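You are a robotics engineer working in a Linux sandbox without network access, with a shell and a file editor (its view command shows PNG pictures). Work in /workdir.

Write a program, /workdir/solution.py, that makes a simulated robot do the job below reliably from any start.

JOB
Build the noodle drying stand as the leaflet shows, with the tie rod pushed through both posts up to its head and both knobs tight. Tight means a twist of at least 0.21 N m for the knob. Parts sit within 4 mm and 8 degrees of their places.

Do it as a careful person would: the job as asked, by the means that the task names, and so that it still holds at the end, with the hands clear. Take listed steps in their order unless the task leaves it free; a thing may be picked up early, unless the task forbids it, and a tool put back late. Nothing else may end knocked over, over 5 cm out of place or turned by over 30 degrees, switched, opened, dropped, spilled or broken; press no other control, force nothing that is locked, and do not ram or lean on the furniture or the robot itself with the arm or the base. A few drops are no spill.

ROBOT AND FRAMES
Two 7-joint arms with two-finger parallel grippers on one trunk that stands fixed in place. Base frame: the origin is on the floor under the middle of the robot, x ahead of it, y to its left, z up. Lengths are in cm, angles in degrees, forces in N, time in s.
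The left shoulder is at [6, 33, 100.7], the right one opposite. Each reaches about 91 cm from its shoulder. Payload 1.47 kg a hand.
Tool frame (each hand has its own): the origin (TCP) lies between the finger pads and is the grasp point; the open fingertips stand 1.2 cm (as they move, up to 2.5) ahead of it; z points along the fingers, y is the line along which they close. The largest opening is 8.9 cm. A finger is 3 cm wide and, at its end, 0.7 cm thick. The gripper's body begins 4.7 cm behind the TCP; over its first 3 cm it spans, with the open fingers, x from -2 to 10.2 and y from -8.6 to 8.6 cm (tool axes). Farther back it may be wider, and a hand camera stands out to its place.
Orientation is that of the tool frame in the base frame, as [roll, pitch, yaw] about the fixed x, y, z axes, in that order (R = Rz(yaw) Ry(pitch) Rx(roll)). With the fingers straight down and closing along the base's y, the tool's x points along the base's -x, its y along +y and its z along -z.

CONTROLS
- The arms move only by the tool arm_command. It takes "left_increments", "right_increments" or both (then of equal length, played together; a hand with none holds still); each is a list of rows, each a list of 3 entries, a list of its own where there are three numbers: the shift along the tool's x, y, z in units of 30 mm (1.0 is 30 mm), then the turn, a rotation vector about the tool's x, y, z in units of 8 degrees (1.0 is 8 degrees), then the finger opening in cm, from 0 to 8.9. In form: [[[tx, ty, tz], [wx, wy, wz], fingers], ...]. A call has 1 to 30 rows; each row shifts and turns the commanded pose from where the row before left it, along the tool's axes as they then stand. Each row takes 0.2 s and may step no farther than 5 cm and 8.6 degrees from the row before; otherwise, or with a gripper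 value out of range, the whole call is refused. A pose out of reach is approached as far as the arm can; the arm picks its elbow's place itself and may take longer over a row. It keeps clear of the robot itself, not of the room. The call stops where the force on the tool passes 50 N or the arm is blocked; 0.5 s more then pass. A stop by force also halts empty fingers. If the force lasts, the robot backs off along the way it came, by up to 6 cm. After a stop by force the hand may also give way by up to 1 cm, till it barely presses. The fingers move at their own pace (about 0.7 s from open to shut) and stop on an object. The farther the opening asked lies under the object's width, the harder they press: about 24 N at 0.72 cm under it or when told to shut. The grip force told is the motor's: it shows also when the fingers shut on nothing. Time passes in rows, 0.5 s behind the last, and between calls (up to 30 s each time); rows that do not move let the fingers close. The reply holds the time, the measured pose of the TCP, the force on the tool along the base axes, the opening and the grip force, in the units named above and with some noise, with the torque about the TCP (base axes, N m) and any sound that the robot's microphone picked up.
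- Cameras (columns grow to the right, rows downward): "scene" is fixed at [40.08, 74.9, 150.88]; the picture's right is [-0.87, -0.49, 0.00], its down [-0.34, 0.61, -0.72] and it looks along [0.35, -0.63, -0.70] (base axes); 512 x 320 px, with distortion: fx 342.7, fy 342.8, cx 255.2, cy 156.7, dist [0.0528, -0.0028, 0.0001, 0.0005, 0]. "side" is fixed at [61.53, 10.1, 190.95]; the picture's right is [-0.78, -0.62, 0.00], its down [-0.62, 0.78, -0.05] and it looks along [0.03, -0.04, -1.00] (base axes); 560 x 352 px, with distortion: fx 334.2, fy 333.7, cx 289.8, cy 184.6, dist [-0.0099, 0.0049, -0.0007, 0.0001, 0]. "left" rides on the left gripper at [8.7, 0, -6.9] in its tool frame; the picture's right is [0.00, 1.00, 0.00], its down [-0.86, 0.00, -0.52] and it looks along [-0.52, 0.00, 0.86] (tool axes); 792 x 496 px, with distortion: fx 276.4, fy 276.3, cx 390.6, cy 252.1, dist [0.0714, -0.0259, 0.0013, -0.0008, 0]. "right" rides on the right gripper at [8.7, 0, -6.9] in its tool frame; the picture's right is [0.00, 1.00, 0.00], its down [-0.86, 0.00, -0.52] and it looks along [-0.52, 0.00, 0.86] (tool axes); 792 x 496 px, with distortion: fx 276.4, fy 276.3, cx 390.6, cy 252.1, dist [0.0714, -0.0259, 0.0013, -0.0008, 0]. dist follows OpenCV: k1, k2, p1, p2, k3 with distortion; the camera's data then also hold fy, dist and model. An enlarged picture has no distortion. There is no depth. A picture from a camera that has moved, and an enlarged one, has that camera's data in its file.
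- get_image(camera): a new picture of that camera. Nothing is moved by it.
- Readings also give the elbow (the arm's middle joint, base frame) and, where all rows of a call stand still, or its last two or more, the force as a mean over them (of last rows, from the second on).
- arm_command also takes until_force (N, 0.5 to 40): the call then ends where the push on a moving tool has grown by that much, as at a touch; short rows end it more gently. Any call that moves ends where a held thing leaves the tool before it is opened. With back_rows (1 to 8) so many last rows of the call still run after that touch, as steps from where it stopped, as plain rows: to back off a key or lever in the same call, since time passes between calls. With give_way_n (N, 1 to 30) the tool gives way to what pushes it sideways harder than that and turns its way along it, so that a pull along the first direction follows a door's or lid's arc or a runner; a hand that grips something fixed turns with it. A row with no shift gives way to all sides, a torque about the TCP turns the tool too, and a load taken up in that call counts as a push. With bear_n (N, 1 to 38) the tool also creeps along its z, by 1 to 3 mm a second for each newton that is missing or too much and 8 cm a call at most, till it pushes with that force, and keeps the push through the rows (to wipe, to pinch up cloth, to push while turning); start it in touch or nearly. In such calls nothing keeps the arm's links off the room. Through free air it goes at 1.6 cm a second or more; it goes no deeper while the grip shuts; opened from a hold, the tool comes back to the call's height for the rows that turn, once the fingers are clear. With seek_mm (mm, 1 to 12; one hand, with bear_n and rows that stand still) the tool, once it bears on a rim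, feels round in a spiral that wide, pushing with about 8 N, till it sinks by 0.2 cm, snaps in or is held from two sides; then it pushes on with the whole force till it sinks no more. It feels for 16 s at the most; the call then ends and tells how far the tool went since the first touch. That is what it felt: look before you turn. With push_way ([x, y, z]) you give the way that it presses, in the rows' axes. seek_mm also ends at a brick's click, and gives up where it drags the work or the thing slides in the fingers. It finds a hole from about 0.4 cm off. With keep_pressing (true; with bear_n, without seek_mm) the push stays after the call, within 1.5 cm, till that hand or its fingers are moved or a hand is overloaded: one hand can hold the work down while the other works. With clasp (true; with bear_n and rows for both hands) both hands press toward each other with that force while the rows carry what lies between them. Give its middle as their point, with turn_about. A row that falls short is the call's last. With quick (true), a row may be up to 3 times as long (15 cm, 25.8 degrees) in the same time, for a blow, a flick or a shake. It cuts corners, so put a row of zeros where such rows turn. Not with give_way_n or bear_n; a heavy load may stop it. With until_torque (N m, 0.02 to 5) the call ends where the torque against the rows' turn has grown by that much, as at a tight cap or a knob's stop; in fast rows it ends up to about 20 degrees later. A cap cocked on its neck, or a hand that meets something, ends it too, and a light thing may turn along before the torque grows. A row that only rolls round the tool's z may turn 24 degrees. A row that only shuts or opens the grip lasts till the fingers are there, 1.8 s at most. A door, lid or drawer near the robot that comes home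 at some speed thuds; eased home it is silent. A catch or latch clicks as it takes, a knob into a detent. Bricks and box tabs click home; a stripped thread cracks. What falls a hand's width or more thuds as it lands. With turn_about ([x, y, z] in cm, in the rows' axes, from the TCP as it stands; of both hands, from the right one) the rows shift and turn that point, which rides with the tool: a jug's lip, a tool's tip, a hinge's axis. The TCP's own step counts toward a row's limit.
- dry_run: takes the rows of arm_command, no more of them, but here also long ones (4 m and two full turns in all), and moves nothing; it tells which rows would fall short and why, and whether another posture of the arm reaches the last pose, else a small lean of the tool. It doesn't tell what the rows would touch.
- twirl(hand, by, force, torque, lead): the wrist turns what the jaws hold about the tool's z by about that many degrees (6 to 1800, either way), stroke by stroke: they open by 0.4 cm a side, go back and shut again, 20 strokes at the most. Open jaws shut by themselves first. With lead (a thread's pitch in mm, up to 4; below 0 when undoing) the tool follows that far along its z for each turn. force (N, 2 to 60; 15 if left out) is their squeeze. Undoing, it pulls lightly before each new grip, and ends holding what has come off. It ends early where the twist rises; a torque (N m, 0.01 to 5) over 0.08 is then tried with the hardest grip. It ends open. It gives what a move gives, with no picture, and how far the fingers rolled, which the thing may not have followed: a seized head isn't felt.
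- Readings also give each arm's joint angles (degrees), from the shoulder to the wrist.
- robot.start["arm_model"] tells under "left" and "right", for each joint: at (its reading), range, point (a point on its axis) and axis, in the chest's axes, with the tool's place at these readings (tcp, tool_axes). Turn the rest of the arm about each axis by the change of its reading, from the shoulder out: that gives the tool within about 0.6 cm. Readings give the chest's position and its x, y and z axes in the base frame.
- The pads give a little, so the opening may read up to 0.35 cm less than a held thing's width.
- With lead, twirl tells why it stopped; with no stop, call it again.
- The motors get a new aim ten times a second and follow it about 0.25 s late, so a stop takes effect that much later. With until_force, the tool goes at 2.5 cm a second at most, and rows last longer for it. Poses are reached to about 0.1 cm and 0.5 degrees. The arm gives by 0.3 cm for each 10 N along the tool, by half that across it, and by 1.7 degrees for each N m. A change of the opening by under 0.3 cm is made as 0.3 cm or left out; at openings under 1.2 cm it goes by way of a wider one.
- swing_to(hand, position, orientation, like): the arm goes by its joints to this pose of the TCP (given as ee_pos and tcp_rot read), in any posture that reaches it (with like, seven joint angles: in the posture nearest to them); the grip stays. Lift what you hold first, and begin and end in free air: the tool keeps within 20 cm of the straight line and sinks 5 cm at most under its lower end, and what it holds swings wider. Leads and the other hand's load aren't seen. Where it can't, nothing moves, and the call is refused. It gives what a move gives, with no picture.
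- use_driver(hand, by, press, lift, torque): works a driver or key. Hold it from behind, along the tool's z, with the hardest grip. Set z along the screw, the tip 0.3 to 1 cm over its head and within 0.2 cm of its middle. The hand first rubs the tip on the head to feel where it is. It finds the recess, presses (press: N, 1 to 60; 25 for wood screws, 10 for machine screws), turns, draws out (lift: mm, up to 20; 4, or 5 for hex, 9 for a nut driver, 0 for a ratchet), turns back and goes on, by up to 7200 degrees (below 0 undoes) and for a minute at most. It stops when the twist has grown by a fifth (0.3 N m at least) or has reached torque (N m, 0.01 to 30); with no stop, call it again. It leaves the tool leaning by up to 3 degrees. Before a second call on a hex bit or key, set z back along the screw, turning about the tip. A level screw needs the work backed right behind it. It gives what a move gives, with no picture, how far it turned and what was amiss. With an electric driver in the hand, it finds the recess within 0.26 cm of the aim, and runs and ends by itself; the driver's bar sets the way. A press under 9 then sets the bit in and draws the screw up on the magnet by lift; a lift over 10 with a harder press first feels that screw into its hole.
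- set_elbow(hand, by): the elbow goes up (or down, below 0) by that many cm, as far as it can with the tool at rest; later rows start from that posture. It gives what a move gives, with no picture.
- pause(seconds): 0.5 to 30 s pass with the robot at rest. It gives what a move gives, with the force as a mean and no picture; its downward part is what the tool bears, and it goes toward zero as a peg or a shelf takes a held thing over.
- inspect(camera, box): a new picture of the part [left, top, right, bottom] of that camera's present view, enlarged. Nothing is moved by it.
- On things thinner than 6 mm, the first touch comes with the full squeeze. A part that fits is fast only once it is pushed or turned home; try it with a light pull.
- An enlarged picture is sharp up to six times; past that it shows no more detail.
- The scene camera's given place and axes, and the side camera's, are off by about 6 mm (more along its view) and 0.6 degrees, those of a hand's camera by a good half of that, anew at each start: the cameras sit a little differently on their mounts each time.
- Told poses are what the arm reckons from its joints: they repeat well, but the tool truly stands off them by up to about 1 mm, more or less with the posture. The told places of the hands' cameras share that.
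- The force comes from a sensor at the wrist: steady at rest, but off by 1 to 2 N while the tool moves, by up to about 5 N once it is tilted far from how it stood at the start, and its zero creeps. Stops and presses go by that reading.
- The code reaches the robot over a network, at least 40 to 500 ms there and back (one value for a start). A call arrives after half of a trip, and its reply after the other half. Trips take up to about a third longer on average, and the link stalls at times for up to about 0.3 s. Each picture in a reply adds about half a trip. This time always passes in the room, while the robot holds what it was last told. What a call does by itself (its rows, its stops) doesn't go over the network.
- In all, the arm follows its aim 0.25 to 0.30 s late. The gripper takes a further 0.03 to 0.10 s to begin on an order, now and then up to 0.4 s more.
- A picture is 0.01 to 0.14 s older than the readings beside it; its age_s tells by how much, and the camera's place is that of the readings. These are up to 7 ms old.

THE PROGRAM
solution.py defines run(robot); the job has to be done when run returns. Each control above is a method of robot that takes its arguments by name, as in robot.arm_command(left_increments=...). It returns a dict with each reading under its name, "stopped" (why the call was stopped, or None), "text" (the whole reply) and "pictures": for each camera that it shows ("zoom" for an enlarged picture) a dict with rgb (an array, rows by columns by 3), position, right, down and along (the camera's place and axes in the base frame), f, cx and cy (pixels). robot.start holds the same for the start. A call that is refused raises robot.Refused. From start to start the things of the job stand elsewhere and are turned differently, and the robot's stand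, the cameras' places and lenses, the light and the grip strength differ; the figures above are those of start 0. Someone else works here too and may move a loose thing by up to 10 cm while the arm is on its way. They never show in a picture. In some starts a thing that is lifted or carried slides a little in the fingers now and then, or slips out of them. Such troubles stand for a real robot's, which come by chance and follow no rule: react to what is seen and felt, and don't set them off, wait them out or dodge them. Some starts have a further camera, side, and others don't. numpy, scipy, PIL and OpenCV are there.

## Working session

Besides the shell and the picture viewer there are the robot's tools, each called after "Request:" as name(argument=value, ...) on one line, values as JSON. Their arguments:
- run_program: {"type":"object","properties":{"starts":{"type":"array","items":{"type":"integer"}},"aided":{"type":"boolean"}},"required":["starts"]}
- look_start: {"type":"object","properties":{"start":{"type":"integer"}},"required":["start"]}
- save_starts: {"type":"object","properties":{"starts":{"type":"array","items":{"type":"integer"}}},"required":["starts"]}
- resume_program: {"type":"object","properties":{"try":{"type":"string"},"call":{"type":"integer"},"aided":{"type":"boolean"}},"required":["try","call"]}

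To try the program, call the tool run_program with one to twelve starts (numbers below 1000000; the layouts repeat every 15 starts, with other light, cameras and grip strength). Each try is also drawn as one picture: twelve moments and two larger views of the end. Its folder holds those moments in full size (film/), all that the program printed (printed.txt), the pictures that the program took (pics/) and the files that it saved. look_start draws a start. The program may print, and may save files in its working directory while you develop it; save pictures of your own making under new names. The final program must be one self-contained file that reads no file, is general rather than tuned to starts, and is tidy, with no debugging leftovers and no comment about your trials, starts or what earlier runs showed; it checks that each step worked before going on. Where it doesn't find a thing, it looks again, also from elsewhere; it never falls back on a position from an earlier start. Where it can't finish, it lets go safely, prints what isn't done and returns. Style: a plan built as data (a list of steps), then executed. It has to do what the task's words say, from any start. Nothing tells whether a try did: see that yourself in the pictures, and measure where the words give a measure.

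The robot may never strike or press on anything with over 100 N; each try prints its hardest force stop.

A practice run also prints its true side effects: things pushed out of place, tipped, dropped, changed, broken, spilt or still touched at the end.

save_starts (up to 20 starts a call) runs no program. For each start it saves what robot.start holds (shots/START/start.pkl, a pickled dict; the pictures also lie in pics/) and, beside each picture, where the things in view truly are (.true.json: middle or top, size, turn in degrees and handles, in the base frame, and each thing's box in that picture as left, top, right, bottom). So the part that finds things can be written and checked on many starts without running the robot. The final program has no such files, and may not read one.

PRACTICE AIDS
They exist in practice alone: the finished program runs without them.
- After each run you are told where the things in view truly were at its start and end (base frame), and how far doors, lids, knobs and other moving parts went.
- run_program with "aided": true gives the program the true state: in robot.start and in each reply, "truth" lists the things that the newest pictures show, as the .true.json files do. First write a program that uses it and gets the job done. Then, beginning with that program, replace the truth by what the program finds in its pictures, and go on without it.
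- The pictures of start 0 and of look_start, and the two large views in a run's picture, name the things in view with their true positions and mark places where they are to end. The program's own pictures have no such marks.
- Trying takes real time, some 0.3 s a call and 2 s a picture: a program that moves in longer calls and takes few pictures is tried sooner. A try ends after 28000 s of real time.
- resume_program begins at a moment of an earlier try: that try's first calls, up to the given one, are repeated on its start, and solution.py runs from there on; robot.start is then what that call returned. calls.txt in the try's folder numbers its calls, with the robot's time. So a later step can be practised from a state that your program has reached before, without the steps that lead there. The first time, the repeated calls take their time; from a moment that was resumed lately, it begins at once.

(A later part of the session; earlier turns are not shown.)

```bash
cd /workdir && cat src/10_geom.py src/20_models.py src/30_vision.py
```

```text
"""Builds the noodle drying stand: pan, posts, tie rod, notched bars, knobs and drying rods.

Lengths are in cm, angles in degrees. A pose is a 4 x 4 matrix. The parts are found and measured
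in the hand cameras' pictures by fitting models of their edges; every joint is made by feel.
"""
import collections
import contextlib
import functools
import itertools
import time

import cv2
import numpy as np
from numpy.linalg import inv
from scipy.linalg import block_diag
from scipy.ndimage import binary_erosion, distance_transform_edt
from scipy.optimize import least_squares
from scipy.spatial.transform import Rotation

X, Y, Z = np.eye(3)


class Trouble(Exception):
    """A step did not go as planned; it may be tried again."""


class Slipped(Trouble):
    """The fingers have lost what they held."""


# ---------------------------------------------------------------- geometry

def unit(v):
    return np.asarray(v, float) / np.linalg.norm(v)


def rot(axis, degrees):
    return cv2.Rodrigues(unit(axis) * np.radians(float(degrees)))[0]


def rotvec(R):
    return Rotation.from_matrix(R[:3, :3]).as_rotvec(degrees=True)


def pose(p=(0, 0, 0), R=np.eye(3)):
    T = np.eye(4)
    T[:3, :3], T[:3, 3] = R, p
    return T


def twist(d):
    """The pose that shifts by d[:3] and turns by the rotation vector d[3:]."""
    return pose(d[:3], Rotation.from_rotvec(d[3:], degrees=True).as_matrix())


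def untwist(T):
    return np.concatenate([T[:3, 3], rotvec(T)])


def apply(T, points):
    return np.asarray(points, float) @ T[:3, :3].T + T[:3, 3]


def shifted(T, by):
    return pose(by) @ T


def between(a, b, share):
    """The pose that far along the straight way from a to b."""
    return pose(a[:3, 3] + share * (b[:3, 3] - a[:3, 3]),
                a[:3, :3] @ Rotation.from_rotvec(share * rotvec(inv(a) @ b), degrees=True).as_matrix())


def about(point, R):
    """The motion that turns by R about the point."""
    return pose(point - R @ point, R)


def apart(a, b):
    """The angle between two orientations."""
    return np.linalg.norm(rotvec(a[:3, :3].T @ b[:3, :3]))


def steps_between(a, b):
    """Poses on the straight way from a to b, close enough together to miss no obstacle; the middle ones first."""
    n = int(np.ceil(max(np.linalg.norm((a - b)[:3, 3]) / 1.5, apart(a, b) / 5) - 1e-6))
    return (between(a, b, i / n) for i in sorted(range(1, n + 1), key=lambda i: -(i & -i)))


def nudges(frame, shifts=(0, 0, 0), turns=(0, 0, 0), step=0.4):
    """The motions on a grid that reaches so far along and about the frame's axes."""
    ticks = [np.linspace(-reach, reach, 2 * round(reach / size) + 1)
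             for reaches, size in ((shifts, step), (turns, 3.75 * step)) for reach in reaches]
    back = inv(frame)
    return (frame @ twist(d) @ back for d in itertools.product(*ticks))


def heading(v):
    return np.degrees(np.arctan2(v[1], v[0]))


def angle_between(a, b):
    return np.degrees(np.arccos(np.clip(unit(a) @ unit(b), -1, 1)))


def turn_onto(a, b):
    """The smallest rotation that takes direction a to direction b."""
    axis = np.cross(a, b)
    return np.eye(3) if np.linalg.norm(axis) < 1e-9 else rot(axis, angle_between(a, b))


# ---------------------------------------------------------------- the kit

class Shape:
    """A solid made of boxes (x0, x1, y0, y1, z0, z1) and of cylinders (radius, z0, z1) round z.

    trusted tells which edge points are matched to pictures. A rod's first cylinder is its shaft. spots are dark
    places that tell which way round it lies: the point, its normal, a lighter point, and their least log contrast.
    """

    def __init__(self, boxes=(), cylinders=(), spacing=0.3, shiny=False, trusted=None, rod=False, spots=()):
        b = np.array(boxes, float).reshape(-1, 3, 2)
        self.low, self.high = b.min(2), b.max(2)
        self.cylinders, self.spacing, self.shiny, self.trusted = list(cylinders), spacing, shiny, trusted
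        self.rod, self.spots = rod, [np.array(column) for column in zip(*spots)]
        self.bounds = np.vstack([self.low, self.high] + [[(-r, -r, z0), (r, r, z1)] for r, z0, z1 in cylinders])
        self.creases = self._creases()
        self.points = np.vstack([self.creases[:, :3]] + [
            [[radius * x, radius * y, z] for z in self._steps(z0, z1) for x, y in ((1, 0), (0, 1), (-1, 0), (0, -1))]
            for radius, z0, z1 in self.cylinders])

    def contains(self, P, grow=0.0):
        inside = ((P > self.bounds.min(0) - grow) & (P < self.bounds.max(0) + grow)).all(1)
        if inside.any():
            P = P[inside]
            found = ((P[:, None] > self.low - grow) & (P[:, None] < self.high + grow)).all(2).any(1)
            for radius, z0, z1 in self.cylinders:
                found |= (np.hypot(P[:, 0], P[:, 1]) < radius + grow) & (P[:, 2] > z0 - grow) & (P[:, 2] < z1 + grow)
            inside[inside] = found
        return inside

    def _steps(self, a, b):
        n = max(1, int(abs(b - a) / self.spacing))
        return a + (b - a) * (np.arange(n) + 0.5) / n

    def _creases(self):
        """Rows of point, tangent, the two faces' normals, and 1 for an outer edge or 0 for an inner."""
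        rows, axes = [np.zeros((0, 13))], np.eye(3)
        for low, high in zip(self.low, self.high):
            for k, si, sj in np.ndindex(3, 2, 2):
                i, j = (k + 1) % 3, (k + 2) % 3
                along = self._steps(low[k], high[k])
                P = np.zeros((len(along), 3))
                P[:, k], P[:, i], P[:, j] = along, (low, high)[si][i], (low, high)[sj][j]
                a, b = axes[i] * (2 * si - 1), axes[j] * (2 * sj - 1)
                on_a, on_b, across = (self.contains(P + 0.005 * d) for d in (a - b, b - a, a + b))
                for keep, n1, n2, outer in ((~on_a & ~on_b & ~across, a, b, 1),
                                            (on_b & across & ~on_a, a, -b, 0),
                                            (on_a & across & ~on_b, -a, b, 0)):
                    rows.append(np.c_[P[keep], np.tile(np.r_[axes[k], n1, n2, outer], (keep.sum(), 1))])
        for radius, z0, z1 in self.cylinders:
            t = self._steps(0, 2 * np.pi * radius) / radius
            out, one = np.c_[np.cos(t), np.sin(t), 0 * t], np.ones((len(t), 1))
            for z, face in ((z0, -Z), (z1, Z)):
                if not any(r > radius and a - 0.01 < z < b + 0.01 for r, a, b in self.cylinders):
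                    rows.append(np.c_[out * radius + z * Z, np.cross(Z, out), out, one * face, one])
        return np.vstack(rows)

    def outline(self, eye):
        """Points and tangents of the edges that face the eye, and each one's outward direction
        (zero where the edge is no silhouette)."""
        c = self.creases
        sight = eye - c[:, :3]
        sight /= np.linalg.norm(sight, axis=1, keepdims=True)
        facing = np.sort(np.c_[(sight * c[:, 6:9]).sum(1), (sight * c[:, 9:12]).sum(1)], axis=1)
        outer = c[:, 12] > 0
        rim = outer & (facing[:, 0] <= 0) & (facing[:, 1] > 0)
        keep = (rim | (facing[:, 0] > np.where(outer, 0.2, 0.0))) & (not self.rod)
        rows = [np.c_[c[:, :6], (c[:, 6:9] + c[:, 9:12]) * rim[:, None]][keep]]
        distance = np.hypot(eye[0], eye[1])
        for radius, z0, z1 in self.cylinders:
            for side in (-1, 1) if distance > 1.5 * radius else ():
                t = np.arctan2(eye[1], eye[0]) + side * np.arccos(radius / distance)
                out, z = np.array([np.cos(t), np.sin(t), 0]), self._steps(z0, z1)
                rows.append(np.c_[out * radius + z[:, None] * Z, np.tile(np.r_[Z, out], (len(z), 1))])
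        rows = np.vstack(rows)
        if self.trusted:
            rows = rows[self.trusted(rows[:, :3]) & rows[:, 6:].any(1)]
        return rows[:, :3], rows[:, 3:6], rows[:, 6:]

    def hides(self, eye, P, grow):
        """Whether the solid, grown by that much, lies between the eye and each point."""
        d = P - eye
        d[np.abs(d) < 1e-9] = 1e-9
        t0, t1 = (self.low - grow - eye) / d[:, None], (self.high + grow - eye) / d[:, None]
        enter, leave = np.minimum(t0, t1).max(2), np.maximum(t0, t1).min(2)
        hidden = (np.maximum(enter, 0) < np.minimum(leave, 1)).any(1)
        for radius, z0, z1 in self.cylinders:
            a, b = (d[:, :2] ** 2).sum(1), d[:, :2] @ eye[:2]
            root = np.sqrt(np.maximum(b * b - a * (eye[:2] @ eye[:2] - (radius + grow) ** 2), 0))
            ends = np.sort(np.c_[z0 - grow - eye[2], z1 + grow - eye[2]] / d[:, 2:], axis=1)
            hidden |= (np.maximum((-b - root) / a, ends[:, 0]).clip(0)
                       < np.minimum((-b + root) / a, ends[:, 1]).clip(None, 1))
        return hidden


def mirrored(boxes, axis):
    """The boxes and their mirror images across the plane normal to that axis."""
    sign = np.ones(6)
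    sign[2 * axis:2 * axis + 2] = -1
    return list(boxes) + [tuple(sign * b) for b in boxes]


# Board: origin in the middle of its top, y along it.
BOARD_THICK, SOCKET_Y, SOCKET_DEPTH, SOCKET, CLEAT_HIGH = 2.84, 12.98, 1.92, 1.165, 0.58
BOARD = Shape(mirrored([(SOCKET, 7.48, -15.98, 15.98, -2.7, 0), (5.18, 5.73, -2.98, 2.98, 0, CLEAT_HIGH)], 0)
              + mirrored([(-SOCKET, SOCKET, SOCKET_Y + SOCKET, 15.98, -2.7, 0),
                          (1.02, 3.98, 9.69, 10.23, 0, CLEAT_HIGH), (-3.98, -1.02, 9.69, 10.23, 0, CLEAT_HIGH)], 1)
              + [(-SOCKET, SOCKET, SOCKET - SOCKET_Y, SOCKET_Y - SOCKET, -2.7, 0)], spacing=0.4)

# Pan: origin under the middle of its floor, y along it. Only the straight parts of its rim are matched.
PAN_X, PAN_Y, PAN_HIGH, PAN_WALL = 5.03, 9.52, 2.15, 0.12
PAN = Shape(mirrored([(PAN_X - PAN_WALL, PAN_X, 1.2 - PAN_Y, PAN_Y - 1.2, 0, PAN_HIGH)], 0)
            + mirrored([(1.2 - PAN_X, PAN_X - 1.2, PAN_Y - PAN_WALL, PAN_Y, 0, PAN_HIGH)], 1)
            + [(PAN_WALL - PAN_X, PAN_X - PAN_WALL, PAN_WALL - PAN_Y, PAN_Y - PAN_WALL, 0, PAN_HIGH - 0.3)], shiny=True,
            trusted=lambda P: (P[:, 2] > PAN_HIGH - 0.01) & (np.abs(P[:, :2]) > [PAN_X - 0.01, PAN_Y - 0.01]).any(1))

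# Post: origin in the middle of its foot, z toward the stud, y along the cross hole.
POST_HALF, HOLE_Z, HOLE, SHOULDER_Z, TENON_Z, STUD_Z = 1.095, 9.48, 0.675, 18.97, 20.66, 22.37
POST = Shape(mirrored([(HOLE, POST_HALF, -POST_HALF, POST_HALF, HOLE_Z - HOLE, HOLE_Z + HOLE)], 0)
             + [(-0.9, 0.9, -0.9, 0.9, 0, 0.19),
                (-POST_HALF, POST_HALF, -POST_HALF, POST_HALF, 0.19, HOLE_Z - HOLE),
                (-POST_HALF, POST_HALF, -POST_HALF, POST_HALF, HOLE_Z + HOLE, SHOULDER_Z),
                (-0.595, 0.595, -0.595, 0.595, SHOULDER_Z, TENON_Z)], [(0.28, TENON_Z, STUD_Z)], spacing=0.25,
             spots=[((x, side * POST_HALF, HOLE_Z + z), side * Y, (x, side * POST_HALF, HOLE_Z + 5 * z), 0.2)
                    for side in (-1, 1) for x in (-0.3, 0.3) for z in (-0.3, 0.3)])

# Notched bar: origin in the middle of its underside, x along it.
BAR_LONG, BAR_HALF, BAR_HIGH, NOTCH_FLOOR, MORTISE, NOTCHES = 22.76, 1.195, 1.98, 0.98, 0.64, (3.6, 6.6, 9.6)
BAR = Shape(mirrored([(x0, x1, -BAR_HALF, BAR_HALF, z0, z1) for x0, x1, z0, z1 in (
    (MORTISE, BAR_LONG / 2, 0, NOTCH_FLOOR), (MORTISE, 2.9, NOTCH_FLOOR, BAR_HIGH),
    (4.3, 5.9, NOTCH_FLOOR, 1.75), (4.44, 5.76, 1.75, BAR_HIGH),
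    (7.3, 8.9, NOTCH_FLOOR, 1.75), (7.44, 8.76, 1.75, BAR_HIGH),
    (10.3, BAR_LONG / 2, NOTCH_FLOOR, 1.75), (10.44, BAR_LONG / 2, 1.75, BAR_HIGH))], 0)
    + mirrored([(-MORTISE, MORTISE, MORTISE, BAR_HALF, 0, BAR_HIGH)], 1), spacing=0.25)

# Tie rod: origin under its head, z toward the tip.
TIE_LONG, TIE_RADIUS, HEAD_LONG, HEAD_RADIUS = 29.15, 0.595, 1.97, 1.085
TIE = Shape(cylinders=[(TIE_RADIUS, 0, TIE_LONG - 0.25), (0.42, TIE_LONG - 0.25, TIE_LONG),
                       (HEAD_RADIUS, -HEAD_LONG, 0)], spacing=0.25, shiny=True, rod=True,
            spots=[(HEAD_RADIUS * out - HEAD_LONG / 2 * Z, out, TIE_RADIUS * out + 3 * Z, 0.5)
                   for out in (X, Y, -X, -Y)])
HEAD = Shape(cylinders=[(HEAD_RADIUS, -HEAD_LONG, 0)], spacing=0.15, shiny=True)

# Knob: origin in the middle of its underside.
KNOB_HIGH, KNOB_RADIUS, NECK_HIGH = 2.2, 1.48, 0.8
KNOB = Shape(cylinders=[(1.03, 0, NECK_HIGH), (KNOB_RADIUS, NECK_HIGH, 1.97), (1.27, 1.97, KNOB_HIGH)], spacing=0.15)

# Drying rod, without its rounded ends: origin in its middle, z along it.
ROD_LONG, ROD_RADIUS = 31.74, 0.597
ROD = Shape(cylinders=[(ROD_RADIUS, -ROD_LONG / 2, ROD_LONG / 2)], spacing=0.25, rod=True)


def fingertip(gap):
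    """How far the fingertips stand ahead of the TCP: they swing on 5.5 cm links."""
    return np.sqrt(5.5 ** 2 - (gap / 2 - 0.9) ** 2) - 3.0


@functools.lru_cache(None)
def gripper(gap):
    """Boxes round the fingers, their links, the gripper's body and the wrist, in the tool frame."""
    tip, y = fingertip(gap), gap / 2
    return Shape(mirrored([(-1.5, 1.5, y, y + 0.7, tip - 2, tip), (-1.5, 1.5, y, y + 1.3, -6, tip - 0.9),
                           (-1.6, 1.6, y, y + 2.2, -6, tip - 4.2), (-1.2, 1.2, y, y + 3.5, -6, tip - 5.2),
                           (-1.2, 1.2, y, y + 4.8, -9.3, tip - 6.2)], 1)
                 + [(-2.6, 2.6, -5, 5, -8, -4.7), (-3.7, 3.7, -5.1, 5.1, -16.5, -8),
                    (-5.9, -3, -2.5, 2.5, -12.8, -8.2), (-4.3, 4.3, -5.3, 5.3, -29, -16.5)], spacing=1.0)


CAMERA = Shape([(7, 10.7, -1.4, 1.4, -10.5, -6.6), (3.5, 8, -0.7, 0.7, -13.6, -9)], spacing=1.0)
EYE = np.array([8.7, 0, -6.9])


def touch(a, T_a, b, T_b, margin):
    """Whether two shapes at these poses come nearer to each other than the margin."""
    T = inv(T_a) @ T_b
    return a.contains(apply(T, b.points), margin).any() or b.contains(apply(inv(T), a.points), margin).any()


class Part:
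    """A thing and its pose: in the base frame, or in the tool frame of the hand that holds it."""

    def __init__(self, name, shape, T):
        self.name, self.shape, self.T = name, shape, T
        self.askew = True               # unless it was seen to lie flat, or in its holder
        self.hand = self.gap = None     # while it is held
        self.key = self.seat = None     # once it has a place in the stand

    def pose_in(self, view):
        return view.tools[self.hand.side] @ self.T if self.hand else self.T


# ---------------------------------------------------------------- pictures

WOOD_WARMTH, TABLE_WARMTH = 0.65, -0.4      # log(red / blue); metal has none


class Mount:
    """How a hand camera truly sits, relative to its told pose, and its colour cast."""

    def __init__(self):
        self.T, self.margin, self.cast = np.eye(4), 0.6, 0.0


class View:
    """One picture with its camera, and where both grippers were when it was taken."""

    def __init__(self, picture, mount, tools, gaps):
        self.rgb = np.asarray(picture["rgb"], np.float32)
        axes = Rotation.from_matrix(np.c_[picture["right"], picture["down"], picture["along"]])
        self.told, self.mount = pose(picture["position"], axes.as_matrix()), mount
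        self.T = np.eye(4)
        self.focal = np.array([picture["f"], picture.get("fy", picture["f"])])
        self.centre = np.array([picture["cx"], picture["cy"]])
        self.dist = list(picture.get("dist", [0] * 5))
        self.tools, self.grippers = tools, {side: gripper(round(gap, 1)) for side, gap in gaps.items()}
        self.size = np.array(self.rgb.shape[1::-1])
        grey = self.rgb.mean(2, keepdims=True)
        self.contrast = {shiny: cv2.GaussianBlur(light * grey + hue * (self.rgb - grey), (0, 0), 0.6)
                         for shiny, light, hue in ((False, 1.0, 1.5), (True, 0.3, 2.5))}
        smooth = cv2.GaussianBlur(self.rgb, (0, 0), 0.8) + 4
        self.warmth, self.brightness = np.log(smooth[..., 0] / smooth[..., 2]), np.log(smooth.mean(2))

    @property
    def camera(self):
        return self.told @ self.mount.T @ self.T

    def pixels(self, C):
        """Pixels of points given in the camera's frame; far outside the picture if not in view."""
        depth = np.maximum(C[..., 2], 1e-3)
        x, y = (C[..., 0] / depth).clip(-9, 9), (C[..., 1] / depth).clip(-9, 9)
        k1, k2, p1, p2, k3 = self.dist
        r2 = x * x + y * y
        gain = 1 + r2 * (k1 + r2 * (k2 + r2 * k3))
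        uv = np.stack([x * gain + 2 * p1 * x * y + p2 * (r2 + 2 * x * x),
                       y * gain + 2 * p2 * x * y + p1 * (r2 + 2 * y * y)], -1) * self.focal + self.centre
        return np.where((r2 < 2.4)[..., None], uv, -1e3)

    def project(self, P):
        return self.pixels(apply(inv(self.camera), P))

    def grain(self, P):
        """The least offset in pixels that means something at these points: one pixel, or more from close up."""
        return np.maximum(0.06 * self.focal[0] / np.maximum(apply(inv(self.camera), P)[..., 2], 2), 1)

    def shows(self, P, others=(), margin=-0.03):
        """Which points lie in the picture, hidden neither by a gripper nor by one of the other parts."""
        uv, eye = self.project(P), self.camera[:3, 3]
        seen = ((uv > 4) & (uv < self.size - 5)).all(1)
        solids = [(self.tools[side], shape, self.mount.margin) for side, shape in self.grippers.items()]
        solids += [(part.pose_in(self), part.shape, margin) for part in others]
        for T, shape, grow in solids:
            if seen.any():
                seen[seen] = ~shape.hides(apply(inv(T), eye), apply(inv(T), P[seen]), grow)
        return seen

    def sample(self, image, uv):
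        uv = uv.astype(np.float32)
        return cv2.remap(image, uv[..., 0], uv[..., 1], cv2.INTER_CUBIC, borderMode=cv2.BORDER_REPLICATE)


class Edges:
    """The visible edge points of a part in a view, each matched to a colour step in the picture."""

    def __init__(self, view, part, scene, reach):
        self.view, self.part = view, part
        T = part.pose_in(view)
        P, tangent, outward = part.shape.outline(apply(inv(T), view.camera[:3, 3]))
        others, world = [other for other in scene if other is not part], apply(T, P)
        sight = view.camera[:3, 3] - world
        seen = view.shows(world, others + [part])
        # An edge right beside the outline of something in front could be mistaken for that outline.
        seen[seen] = view.shows((world + 2 * sight / np.linalg.norm(sight, axis=1)[:, None])[seen], others, 0.25)
        P, tangent, outward = P[seen], tangent[seen], outward[seen]
        uv = view.project(apply(T, P))
        along = (view.project(apply(T, P + 0.01 * tangent)) - uv) / 0.01
        length = np.linalg.norm(along, axis=1)
        long_enough = length * part.shape.spacing > 0.6
        self.P, uv, outward = P[long_enough], uv[long_enough], outward[long_enough]
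        grain = view.grain(apply(T, self.P))[:, None]
        along = along[long_enough] / length[long_enough, None] * grain
        across = along[:, ::-1] * [1, -1]
        self.normal = across / grain ** 2
        self.weight = np.minimum(length[long_enough] * part.shape.spacing / 3, 1)
        self.target, self.found = uv, np.zeros(len(uv), bool)
        if len(uv):
            side = np.sign(((view.project(apply(T, self.P + 0.01 * outward)) - uv) * self.normal).sum(1).round(6))
            self._match(uv, along, across, side, reach)

    def _match(self, uv, along, across, side, reach):
        steps = np.arange(-reach - 1.5, reach + 1.6, 0.5)
        line = uv[:, None] + steps[:, None] * across[:, None]
        image = self.view.contrast[self.part.shape.shiny]
        profile = sum(self.view.sample(image, line + k * along[:, None]) for k in (-1, 0, 1)) / 3
        slope = np.linalg.norm(profile[:, 2:] - profile[:, :-2], axis=2)
        before, here, after = slope[:, :-2], slope[:, 1:-1], slope[:, 2:]
        offsets = steps[2:-2]
        merit = np.where((here >= before) & (here > after), here, 0) * np.exp(-(offsets / reach) ** 2)
        inside = self.view.sample(self.view.warmth, line[:, 2:-2] - 2 * (side[:, None] * across)[:, None])
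        inside -= self.view.mount.cast
        merit *= (side[:, None] == 0) | ((inside > TABLE_WARMTH / 2)
                                         & ((inside < WOOD_WARMTH / 2) | (not self.part.shape.shiny)))
        rows, best = np.arange(len(uv)), merit.argmax(1)
        a, b, c = before[rows, best], here[rows, best], after[rows, best]
        offset = offsets[best] + 0.25 * (a - c) / np.minimum(a - 2 * b + c, -1e-6)
        self.found = (merit[rows, best] > 0) & (b > 4)
        self.target = uv + np.where(self.found, offset, 0)[:, None] * across
        self.weight = self.weight * self.found * np.minimum(b / 15, 1)

    def linearise(self):
        """Each point's distance from its match in grains, and how that changes with the part's
        and with the camera's twist."""
        T = inv(self.view.camera) @ self.part.pose_in(self.view)
        C = apply(T, self.P)
        uv = self.view.pixels(C)
        g = np.stack([((self.view.pixels(C + 1e-4 * e) - uv) * self.normal).sum(1) / 1e-4 for e in (X, Y, Z)], 1)
        g, per_degree = g.clip(-1e3, 1e3), np.pi / 180
        by_part = np.c_[g @ T[:3, :3], np.cross(self.P, g @ T[:3, :3]) * per_degree]
        by_part[:, 5] *= len(self.part.shape.low) > 0       # a round part shows no roll
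        return ((uv - self.target) * self.normal).sum(1), by_part, -np.c_[g, np.cross(C, g) * per_degree]

    def hits(self):
        return self.found & (np.abs(self.linearise()[0]) < 1.0)


def doubt(shift, turn, frame=np.eye(4)):
    """The weight matrix for a pose that is uncertain by so much along and about the axes of that frame."""
    R, p = inv(frame)[:3, :3], inv(frame)[:3, 3]
    to_frame = np.block([[R, np.radians(np.cross(p, R.T).T)], [np.zeros((3, 3)), R]])
    spreads = np.maximum(np.r_[shift * np.ones(3), turn * np.ones(3)], 1e-3)
    return to_frame.T @ np.diag(spreads ** -2.0) @ to_frame


def fit(pairs, unknowns, scene, reaches=(6, 4, 2.5, 2)):
    """Adjusts the unknowns until the parts' edges lie on those in the pictures.

    pairs are (view, part). unknowns maps a part, mount or view to the doubt about its pose.
    Returns the share of edge points that match, and their number.
    """
    slot = {thing: slice(6 * i, 6 * i + 6) for i, thing in enumerate(unknowns)}
    first = {thing: thing.T.copy() for thing in unknowns}
    prior = block_diag(*unknowns.values())
    for reach in reaches:
        matched = [Edges(view, part, scene, reach) for view, part in pairs]
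        for cutoff in (1.5 * reach, reach, 0.7 * reach, 0.7 * reach):
            H, b = prior.copy(), -prior @ np.concatenate([untwist(inv(first[thing]) @ thing.T) for thing in unknowns])
            for edges in matched:
                r, by_part, by_camera = edges.linearise()
                J = np.zeros((len(r), len(b)))
                for thing, block in ((edges.part, by_part), (edges.view, by_camera), (edges.view.mount, by_camera)):
                    if thing in slot:
                        J[:, slot[thing]] = block
                w = edges.weight * np.maximum(1 - (r / cutoff) ** 2, 0) ** 2
                H += J.T @ (J * w[:, None])
                b -= J.T @ (r * w)
            step = np.linalg.solve(H, b)
            for thing in unknowns:
                thing.T = thing.T @ twist(step[slot[thing]])
    hits = np.concatenate([edges.hits() for edges in matched])
    return hits.sum() / max(len(hits), 1), int(hits.sum())


def end_shift(rod, views, scene, reach):
    """How far along its axis a rod lies off its pose. Its ends are where the shaft's even shading first breaks."""
    radius, *ends = rod.shape.cylinders[0]
    step, others = 0.04, [part for part in scene if part is not rod]
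    shifts = np.arange(-reach - 1, reach + 1, step)
    evidence = -0.24 * np.abs(shifts) / max(reach, 2) - 99.0 * (np.abs(shifts) > reach)
    for view, (end, outward) in itertools.product(views, zip(ends, (-1, 1))):
        T = rod.pose_in(view)
        eye = apply(inv(T), view.camera[:3, 3])
        if rod.shape.contains(np.array([[radius + 0.1, 0, end + outward]]))[0] and (eye[2] - end) * outward > 0:
            continue        # a head hides this end
        t = np.arctan2(eye[1], eye[0]) + np.radians([-50, -25, 0, 25, 50])
        P = apply(T, radius * np.c_[np.cos(t), np.sin(t), 0 * t] + (end + shifts)[:, None, None] * Z)
        seen = view.shows(P.reshape(-1, 3), others, 0.3).reshape(P.shape[:2]).sum(1) > 3
        if seen.sum() < 20:
            continue
        uv = view.project(P)
        density = np.median(np.linalg.norm(np.diff(uv, axis=0), axis=2)[seen[1:]] / view.grain(P)[1:][seen[1:]])
        grain = int(np.clip(round(1 / density), 1, 10))
        colour = view.sample(view.contrast[False], uv)
        jump = np.median(np.linalg.norm(np.roll(colour, grain, 0) - np.roll(colour, -grain, 0), axis=2), axis=1)
        jump = np.log((jump + 15) / (2 * np.median(jump[seen]) + 15)).clip(0) * binary_erosion(seen, None, 2 * grain)
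        inner = np.maximum.accumulate(np.r_[np.zeros(3 * grain), jump[::outward]])[:len(jump)][::outward]
        evidence += (jump - inner) * min(1, 4 / grain)
    return shifts[evidence.argmax()] if evidence.max() > 0.12 else 0.0


def spots_seen(part, views, scene):
    """Whether the pictures show the part's dark spots where its pose has them: from -1 for no to 1 for yes."""
    votes, weights = 0.0, 0.5
    for view in views if part.shape.spots else ():
        T, others = part.pose_in(view), [other for other in scene if other is not part]
        dark, normal, light, contrast = part.shape.spots
        sight = apply(inv(T), view.camera[:3, 3]) - dark
        facing = (sight * normal).sum(1) / np.linalg.norm(sight, axis=1)
        dark, light = apply(T, dark), apply(T, light)
        weight = (facing - 0.3).clip(0) * view.shows(dark, others) * view.shows(light, others)
        here, beside = view.sample(view.brightness, view.project(np.array([dark, light])))
        votes += weight @ ((beside - here) / contrast - 1).clip(-1, 1)
        weights += weight.sum()
    return votes / weights


def likeliest(part, motions, views, scene, most=4):
    """Of the poses to which the motions take a part, those in which its outline best divides its colour from others."""
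    guesses = np.array(list(motions)) @ part.T
    scores = np.zeros(len(guesses))
    for view in views:
        T, warmth = part.pose_in(view), view.warmth - view.mount.cast
        likeness = (2 - np.abs(warmth) / 0.14 if part.shape.shiny else warmth / 0.2 - 1).clip(0, 1).astype(np.float32)
        P, _, outward = part.shape.outline(apply(inv(T), view.camera[:3, 3]))
        rim = outward.any(1) & view.shows(apply(T, P), [other for other in scene if other is not part])
        frames = T @ inv(part.T) @ guesses
        for side in (-1, 1) if rim.any() else ():
            points = (P + 0.3 * side * outward)[rim][::2] @ frames[:, :3, :3].swapaxes(1, 2) + frames[:, None, :3, 3]
            scores -= side * view.sample(likeness, view.project(points)).sum(1)
    return list(guesses[np.argsort(-scores)[:most]])
```

```bash
cd /workdir && cat src/40_motion.py src/50_job.py src/90_plan.py
```

```text
# ---------------------------------------------------------------- the arms

PLAIN_POSTURE, JOINT_EASE = np.array([0, 10, 0, 100, 0, 45, 0]), np.array([350, 240, 120, 200, 180, 140, 180])


def facing(yaw, lean=0.0):
    """Tool orientation: fingers down, camera toward yaw, then the fingers leant that way too."""
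    return rot(Z, yaw) @ rot(Y, -lean) @ np.diag([1.0, -1.0, -1.0])


class Arm:
    """An arm's joints and lengths."""

    def __init__(self, model, chest):
        self.points, self.axes, self.zero = np.add(model["point"], chest), model["axis"], np.array(model["at"])
        self.tool = pose(np.add(model["tcp"], chest), np.transpose(model["tool_axes"]))
        self.low, self.high = np.transpose(model["range"]) + [[22], [-22]]
        self.low[5] = -45       # bent back farther, the camera would meet the forearm
        self.shoulder, elbow, wrist = self.points[[0, 3, 4]]
        self.length = np.linalg.norm(elbow - self.shoulder) + np.linalg.norm(wrist - elbow)
        self.wrist = apply(inv(self.tool), wrist)

    def reaches(self, T, spare=1.0):
        """Whether the arm has that much length to spare at the pose, with the wrist not wound up."""
        d = T[:3, 3] + self.wrist[2] * T[:3, 2] - self.shoulder
        length = np.hypot(d @ T[:3, 2], np.linalg.norm(np.cross(d, T[:3, 2])) - np.hypot(*self.wrist[:2]))
        return length < self.length - spare and (apart(T, facing(heading(d), 45)) < 140 or T[2, 2] < -0.9)

    def tool_at(self, joints):
        T = np.eye(4)
        for point, axis, turn in zip(self.points, self.axes, joints - self.zero):
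            T = T @ about(point, rot(axis, turn))
        return T @ self.tool

    def posture(self, first, last):
        """Joint angles for the first pose from which the last is reached with the elbow up and every joint
        far from its ends; and whether both poses can be had that way."""
        def solve(goal, seed):
            def misfit(joints):
                return np.r_[untwist(inv(goal) @ self.tool_at(joints)), (joints - PLAIN_POSTURE) / JOINT_EASE]
            return least_squares(misfit, seed, bounds=(self.low, self.high), ftol=1e-3, x_scale=30)

        turn = -np.sign(self.shoulder[1]) * heading(last[:3, 3] - self.shoulder)
        ends = [solve(last, [turn, 20, 0, 100, roll, 50, -roll]) for roll in (0, 110, -110)]
        start, end = min(((solve(first, end.x), end) for end in ends), key=lambda pair: pair[0].cost + pair[1].cost)
        return start.x, np.abs(np.r_[start.fun[:6], end.fun[:6]]).max() < 0.2


class Hand:
    """One arm with its gripper and camera."""

    def __init__(self, rig, side):
        self.rig, self.side, self.sign = rig, side, 1 if side == "left" else -1
        self.mount, self.opening, self.load, self.trail = Mount(), 8.9, None, []
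        self.arm = Arm(rig.robot.start["arm_model"][side], rig.robot.start["chest position"])

    def read(self, reply):
        R = Rotation.from_euler("xyz", reply[self.side + "_tcp_rot"], degrees=True).as_matrix()
        self.T = pose(reply[self.side + "_ee_pos"], R)
        self.force, self.torque, self.joints = (np.array(reply[self.side + key], float)
                                                for key in ("_ft_force", "_wrist_torque", "_joint angles"))
        self.gap = reply[self.side + "_finger_gap"]

    def miss(self, goal):
        return np.linalg.norm(self.T[:3, 3] - goal[:3, 3])

    def rows(self, goals, step, turn):
        rows, here = [], self.command
        for goal in goals:
            shift, spin = goal[:3, 3] - here[:3, 3], rotvec(inv(here) @ goal)
            n = int(max(np.linalg.norm(shift) / step, np.linalg.norm(spin) / turn)) + 1
            rows += [[(shift @ between(here, goal, i / n)[:3, :3] / n / 3).tolist(), (spin / n / 8).tolist(),
                      self.opening] for i in range(n)]
            here = goal
        return rows

    def arrive(self, goal):
        """Reckons the commanded pose: the servo's small errors are averaged, larger ones made up for at once."""
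        near = self.miss(goal) < 0.2 and apart(self.T, goal) < 1
        self.command = between(goal, self.T, 0.25) if near else self.T

    def play(self, rows, **options):
        """Runs the rows; returns why they were stopped, if they were."""
        way = [self.command]
        for shift, spin, _ in rows:
            way.append(way[-1] @ twist(np.r_[np.multiply(shift, 3), np.multiply(spin, 8)]))
        stopped = self.rig.call("arm_command", **{self.side + "_increments": rows}, **options)["stopped"]
        if stopped:
            fine = [between(a, b, share / 8) for a, b in zip(way, way[1:]) for share in range(8)] + way[-1:]
            last = int(np.argmin([self.miss(T) + apart(self.T, T) / 10 for T in fine]))
            way = fine[:last:8] + [fine[last]]
        self.trail += way[1:]
        self.arrive(way[-1])
        if self.load and ("left the tool" in (stopped or "") or self.gap < self.load.gap - 0.25):
            self.trail = []
            raise Slipped(f"the {self.load.name} slipped out of the fingers")
        return stopped

    def go(self, *goals, step=4.0, turn=8.0, within=0.4):
        """Moves straight through the poses; any stop on the way is trouble."""
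        for _ in range(3):
            rows = self.rows(goals, step, turn)
            for first in range(0, len(rows), 30):
                stopped = self.play(rows[first:first + 30])
                if stopped:
                    raise Trouble(f"the {self.side} hand was stopped: {stopped}")
            goals = goals[-1:]
            if not within < self.miss(goals[0]) < 3:
                break
        if self.miss(goals[0]) > 1.0:
            raise Trouble(f"the {self.side} hand could not get to {goals[0][:3, 3].round(1)}")

    def feel(self, goal, force, step=0.25):
        """Moves slowly toward the pose until the push has grown by that force; tells whether it did."""
        step = max(step, self.miss(goal) / 28)
        return bool(self.play(self.rows([goal], step, 2.0), until_force=force))

    def still(self, rows=1):
        return [[[0, 0, 0], [0, 0, 0], self.opening]] * rows

    def grip(self, opening):
        self.opening = float(np.clip(opening, 0, 8.9))
        self.play(self.still())

    def swing(self, goal, next_goal):
        """Goes by the joints to a pose in free air, in a posture that suits the pose to come."""
        like = self.arm.posture(goal, next_goal)[0].tolist()
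        try:
            self.rig.call("swing_to", hand=self.side, position=goal[:3, 3].tolist(), like=like,
                          orientation=Rotation.from_matrix(goal[:3, :3]).as_euler("xyz", degrees=True).tolist())
            self.arrive(goal)
        except Trouble:
            self.go(goal)


class Rig:
    """The robot's two hands, kept up to date with every reply."""

    def __init__(self, robot):
        self.robot, self.moved = robot, False
        self.left, self.right = self.hands = [Hand(self, side) for side in ("left", "right")]
        for hand in self.hands:
            hand.read(robot.start)
            hand.command = hand.T

    def call(self, name, **arguments):
        if self.moved and name == "get_image":
            time.sleep(0.6)     # a picture is older than its readings, so the arms have to be at rest
        self.moved = name != "get_image"
        try:
            reply = getattr(self.robot, name)(**arguments)
        except self.robot.Refused as refusal:
            raise Trouble(f"{name} was refused: {refusal}")
        if "left_ee_pos" in reply:
            for hand in self.hands:
                hand.read(reply)
        return reply

    def view(self, hand, picture):
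        return View(picture, hand.mount, {h.side: h.T for h in self.hands}, {h.side: h.gap for h in self.hands})

    def look(self, hand):
        return self.view(hand, self.call("get_image", camera=hand.side)["pictures"][hand.side])

# ---------------------------------------------------------------- the workplace

TABLE_GUESS, FREE_AIR = 74.0, 34.0
KIT = {"pan": 1, "knob": 2, "bar": 2, "post": 2, "rod": 6, "tie rod": 1}       # the most distinct first
ENDS = (1, -1)      # of the board: left and right
VIEW_DOUBT = doubt(0.05, 0.06)


def home(hand):
    return pose([42, hand.sign * 38, 110], facing(0, 20))


class Workplace:
    """The robot, and what is known of the board, the parts built onto it and those still loose."""

    def __init__(self, robot):
        self.rig = Rig(robot)
        self.left, self.right = self.rig.hands
        self.table, self.board, self.built, self.loose = TABLE_GUESS, None, {}, []
        self.setbacks = 0

    def other(self, hand):
        return self.left if hand is self.right else self.right

    def hand_at(self, end):
        return self.left if end > 0 else self.right

    def hands_from(self, end):
        return [self.hand_at(end), self.hand_at(-end)]

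    @property
    def stand(self):
        return ([self.board] if self.board else []) + list(self.built.values())

    @property
    def scene(self):
        return self.stand + self.loose + [hand.load for hand in self.rig.hands if hand.load]

    def on_board(self, x, y, z):
        return self.board.T @ pose([x, y, z])

    # -- getting about

    def free(self, hand, T, margin, gap=None, ignore=(), floor=None, other_at=None, room=2.5):
        """Whether the hand can stand at the pose with what it holds, keep the margin from the parts,
        and leave that much room to the other hand."""
        if not hand.arm.reaches(T):
            return False
        movers = [(gripper(round(gap or max(hand.gap, hand.opening), 1)), T), (CAMERA, T)]
        if hand.load and hand.load not in ignore:
            movers.append((hand.load.shape, T @ hand.load.T))
        other = self.other(hand)
        others = [(part.shape, part.T, margin) for part in self.stand + self.loose if part not in ignore]
        for there in other_at or [other.T]:
            others += [(gripper(round(other.gap, 1)), there, room), (CAMERA, there, room)]
        for shape, here in movers:
            P = apply(here, shape.points)
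            if P[:, 2].min() < self.table + (margin if floor is None else floor) or P[:, 0].max() > AREA[1, 0]:
                return False
            if any(touch(shape, here, *thing) for thing in others):
                return False
        return True

    def route(self, hand, goal, room):
        """The poses of the shortest clear way to the goal: straight there, or else aside, up, across, down and back.
        What is held stays over the table."""
        ends, outward = (hand.T, goal), hand.sign * Y
        middle = hand.load.T @ KINDS[hand.load.name].spine[:, 3] if hand.load else None
        edge = hand.load and min(ends[0][0] @ middle, ends[1][0] @ middle, AREA[0, 0] + 6) - 1

        def clear(a, b):
            """The margins shrink toward the way's ends, which may lie in tight places."""
            for T in steps_between(a, b):
                away = min(np.linalg.norm((T - end)[:3, 3]) + apart(T, end) / 5 for end in ends)
                if hand.load and T[0] @ middle < edge or not self.free(
                        hand, T, min(0.2 + away / 6, 0.4 * room), floor=min(0.2 + away / 2, 3), room=room):
                    return False
            return True

        sidesteps = [[0 * X] + [far * way for far in (6, 12) for way in (Y, -Y, X, -X, -T[:3, 2], outward - X / 2)]
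                     for T in ends]
        heights = np.arange(min(T[2, 3] for T in ends), self.table + 42, 4.0)

        @functools.cache
        def corner(end, sidestep, level):
            T = shifted(ends[end], sidesteps[end][sidestep])
            return shifted(T, max(heights[level] - T[2, 3], 0) * Z) if level >= 0 else T

        @functools.cache
        def reached(end, sidestep, level):
            return clear(ends[end], corner(end, sidestep, -1)) if level < 0 else reached(end, sidestep, level - 1) \
                and clear(corner(end, sidestep, level - 1), corner(end, sidestep, level))

        def poses(out, back, level):
            return [corner(0, out, -1), corner(0, out, level), corner(1, back, level), corner(1, back, -1), goal]

        def length(way):
            return np.linalg.norm(np.diff([T[:3, 3] for T in [hand.T] + poses(*way)], axis=0), axis=1).sum()

        if clear(*ends):
            return [goal]
        for out, back, level in sorted(np.ndindex(len(sidesteps[0]), len(sidesteps[1]), len(heights)), key=length):
            if reached(0, out, level) and reached(1, back, level) and clear(*poses(out, back, level)[1:3]):
                return poses(out, back, level)

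    def move(self, hand, goal):
        """Goes by a clear way. A wide turn is made by way of the plain pose, lest the wrist be wound up."""
        poses = apart(hand.T, goal) < 130 and self.route(hand, goal, 2.5)
        if not poses and apart(hand.T, goal) > 60:
            plain = pose(hand.T[:3, 3], facing(heading(hand.T[:3, 3] - hand.arm.shoulder), 30))
            hand.go(*self.route(hand, self.overhead(hand, plain), 2.5) or [hand.T])
            poses = self.route(hand, goal, 2.5)
        poses = poses or self.route(hand, goal, 1.0)
        if not poses:
            raise Trouble(f"the {hand.side} hand has no clear way to {goal[:3, 3].round(1)}")
        hand.go(*np.repeat(poses, 2, axis=0)[:-1])      # with a halt at each corner

    def overhead(self, hand, T):
        """The pose raised into free air, and drawn back as far as the arm's reach asks."""
        T = shifted(T, max(self.table + FREE_AIR - T[2, 3], 0) * Z)
        for _ in range(15):
            if not hand.arm.reaches(T, 3):
                T = shifted(T, 2 * unit((hand.arm.shoulder - T[:3, 3]) * [1, 1, 0]))
        return T

    def travel(self, hand, goal):
        """Takes an empty hand to the pose through the free air, where the arm regains its plain posture."""
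        if hand.miss(goal) < 3 and apart(hand.T, goal) < 10:
            return self.move(hand, goal)
        if hand.T[2, 3] < self.table + FREE_AIR - 1 and hand.T[0, 3] > AREA[0, 0] - 4:
            self.move(hand, self.overhead(hand, hand.T))
        hand.swing(self.overhead(hand, goal), goal)
        if hand.miss(goal) > 0.5:
            self.move(hand, goal)

    def withdraw(self, *hands):
        """Takes the hands out of the way, the higher one first."""
        for hand in sorted(hands or self.rig.hands, key=lambda hand: -hand.T[2, 3]):
            if hand.miss(home(hand)) > 1:
                self.travel(hand, home(hand))

    def back_off(self, hand):
        """Eases an empty hand out of a tight place, by feel and the freest way."""
        if not self.free(hand, hand.T, 0.6):
            ways = [6 * unit(way) for way in (Z - hand.T[:3, 2], -hand.T[:3, 2], Z, -X)]
            way = max(ways, key=lambda way: sum(self.free(hand, shifted(hand.T, share * way), share / 2 - 0.1)
                                                for share in np.linspace(0.1, 1, 8)))
            hand.feel(shifted(hand.T, way), 8, 0.5)

    def watch(self, hand, point, azimuth, elevation, other_at=None, nearest=22):
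        """Sets an empty hand where its camera sees the point from about that way."""
        ways = itertools.product((0, 6, 12), (0, 10, 20, 35), hand.sign * np.array([0, 20, -15, 35, -30, 50]))
        for farther, rise, turn in sorted(ways, key=lambda way: np.abs(way).max() > 20):
            R = facing(azimuth + turn + 180, 106 - elevation - rise)
            eye = point + (nearest + farther) * rot(Z, azimuth + turn) @ rot(Y, -elevation - rise) @ X
            T = pose(eye - R @ EYE, R)
            if hand.miss(T) < 2 and apart(hand.T, T) < 5:
                return
            if self.free(hand, T, 2.0, floor=4, other_at=other_at) and hand.arm.posture(self.overhead(hand, T), T)[1]:
                return self.travel(hand, T)
        raise Trouble(f"there is no room for the {hand.side} hand to watch from")

    # -- looking

    def survey(self):
        """Finds the board, calibrates both hand cameras on it, and finds the loose parts."""
        self.board = None
        self.withdraw()
        wide, close = [], []
        for hand in self.rig.hands:
            wide += self.look_over(hand)
            if self.board is None:
                self.find_board(wide)
            close.append(wide[-1])
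            for offset, R in (([-7, hand.sign * 5, 15], facing(-hand.sign * 80)),
                              ([5, hand.sign * 3, 12], facing(0, 44)),
                              ([-4, hand.sign * 13, 13], facing(hand.sign * 85))):
                hand.go(pose(self.board.T[:3, 3] + offset, R))
                close.append(self.rig.look(hand))
            self.withdraw(hand)
        self.calibrate(close)
        self.take_stock(wide)

    def look_over(self, hand):
        """Pictures of that hand's half of the table; after a setback also a slanting one, each time from elsewhere."""
        lookouts, views = [(63, 33, 28), (63, 8, 28)], []
        if self.setbacks:
            lookouts.insert(0, (48, (40, 22, 8)[self.setbacks % 3], 55))
        for x, y, lean in lookouts:
            self.travel(hand, pose([x, hand.sign * y, self.table + FREE_AIR], facing(0, lean)))
            views.append(self.rig.look(hand))
        return views

    def find_board(self, views):
        found = find(KINDS["board"], views, self.table, [], 1)
        if not found:
            raise Trouble("the board is not in sight")
        self.board = found[0]
        if self.board.T[0, 0] < 0:
            self.board.T = self.board.T @ pose(R=rot(Z, 180))

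    def calibrate(self, views):
        """Finds how the cameras sit, and their colour casts, from four pictures of the bare board by each."""
        unknowns = {self.board: doubt(1, [0, 0, 3]), **{hand.mount: doubt(0.4, 0.4) for hand in self.rig.hands}}
        pairs = [(view, self.board) for view in views]
        fit(pairs, unknowns, [], (12, 8, 6, 4))
        share, _ = fit(pairs, {**unknowns, **{view: 3 * VIEW_DOUBT for view in views}}, [], (4, 2.5, 2))
        if share < 0.75:
            for hand in self.rig.hands:
                hand.mount = Mount()
            raise Trouble("the pictures of the board do not agree")
        self.table = self.board.T[2, 3] - BOARD_THICK
        top = apply(self.board.T, [[x, y, 0] for x in (-4, 0, 4) for y in range(-8, 9, 2)])
        for view in views[2::4]:
            view.mount.cast = np.median(view.sample(view.warmth, view.project(top)[None])) - WOOD_WARMTH
            view.mount.margin = 0.15
        note("cal", share, [(untwist(h.mount.T), h.mount.cast) for h in self.rig.hands], untwist(self.board.T))

    def still_there(self, part, views):
        before = part.T
        share, count = best_fit(part, [before], resting_doubt(part), views, self.scene)
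        note("stock", part, share, count, views, self.scene)
        if part.key:
            part.T = before
        return share > 0.65 and count >= 30

    def take_stock(self, views):
        """Checks that the loose parts lie where they were last seen, and searches for all others."""
        for part in list(self.loose):
            if not self.still_there(part, views):
                self.loose.remove(part)
        for name, number in KIT.items():
            missing = number - sum(part.name == name for part in self.scene)
            if missing > 0:
                self.loose += find(KINDS[name], views, self.table, self.scene, missing)
        note("loose", [(part.name, part.T[:3, 3].round(1).tolist()) for part in self.loose])

    def follow_stand(self, views, reach=2.0):
        """Measures the board anew, as the first view shows it, and moves along what is built on it."""
        before, pairs = self.board.T.copy(), [(view, self.board) for view in views]
        unknowns = {self.board: doubt([0.3, 0.3, 0.05], [0, 0, 0.5])}

        def guesses():
            yield before
            self.set_stand(before)
            motions = nudges(before, (reach, reach, 0), (0, 0, 2 * reach), max(0.4, reach / 14))
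            yield from likeliest(self.board, motions, views, self.scene)

        for guess in guesses():
            self.set_stand(guess)
            start = self.board.T
            for view in views:
                view.T = np.eye(4)
            fit(pairs, unknowns, self.scene, (6, 4, 2.5))
            share, count = fit(pairs, {**unknowns, **{view: VIEW_DOUBT for view in views[1:]}}, self.scene, (2, 2))
            found, self.board.T = self.board.T, start
            note("board", share, count, untwist(inv(before) @ found))
            if share > 0.7 and count > 60:
                return self.set_stand(found)
        self.set_stand(before)
        raise Trouble("the board is no longer where it was")

    def set_stand(self, T):
        motion = T @ inv(self.board.T)
        for part in self.stand:
            part.T = motion @ part.T

    def measure(self, part, views, doubt_at, motions=None, good=0.85):
        """Fits a part to the views; unless that is good, also from where the likeliest of the motions take it."""
        before = part.T
        share, count = best_fit(part, [before], doubt_at, views, self.scene)
        if share < good and motions:
            first, part.T = part.T, before
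            guesses = [first] + likeliest(part, motions, views, self.scene)
            share, count = best_fit(part, guesses, doubt_at, views, self.scene)
        note("measure", part, share, count, views, self.scene, untwist(inv(before) @ part.T))
        if share < 0.6 or count < 30:
            part.T = before
            raise Trouble(f"the {part.name} is not seen where it should be")


# ---------------------------------------------------------------- the plan

ATTEMPTS = 5

# Each step: what it is for, the key under which it counts as done, and the function with its arguments.
PLAN = [("look over the table", "survey", Job.survey),
        ("flour pan", "pan", set_pan),
        ("left post", ("post", 1), stand_post, 1),
        ("right post", ("post", -1), stand_post, -1),
        ("tie rod through the right post", "tie rod", enter_tie_rod),
        ("tie rod through the left post", "threaded", thread_tie_rod),
        ("tie rod up to its head", "tied", seat_tie_rod),
        ("left bar", ("bar", 1), fit_bar, 1),
        ("right bar", ("bar", -1), fit_bar, -1),
        ("left knob on its stud", ("knob", 1), start_knob, 1),
        ("left knob tight", ("tight", 1), tighten_knob, 1),
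        ("right knob on its stud", ("knob", -1), start_knob, -1),
        ("right knob tight", ("tight", -1), tighten_knob, -1),
        ("posts upright", "upright", true_up),
        # In this order the rods keep the stand in balance, and the fingers have room beside each.
        *[(f"drying rod at {notch:+} cm", ("rod", notch), lay_rod, notch)
          for notch in (-3.6, 9.6, -6.6, 6.6, -9.6, 3.6)],
        ("last look, hands clear", "clear", inspect_stand)]


def run(robot):
    carry_out(Job(robot))


def carry_out(job):
    failures, troubled = collections.Counter(), False
    while pending := [step for step in PLAN if step[1] not in job.done]:
        name, key, action, *arguments = pending[0]
        try:
            if troubled:
                job.clear_away()
                if "survey" in job.done:
                    job.take_another_look()
                troubled = False
                continue
            note("step", job, name)
            action(job, *arguments)
            job.done.add(key)
        except Trouble as trouble:
            print(f"{name}: {trouble}")
            note("trouble", trouble)
            failures[key] += 1
            job.setbacks += 1
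            troubled = True
            if failures[key] == ATTEMPTS:
                with contextlib.suppress(Trouble):
                    job.clear_away()
                print("Not done:", ", ".join(step[0] for step in pending))
                return
    print("The stand is built.")
```

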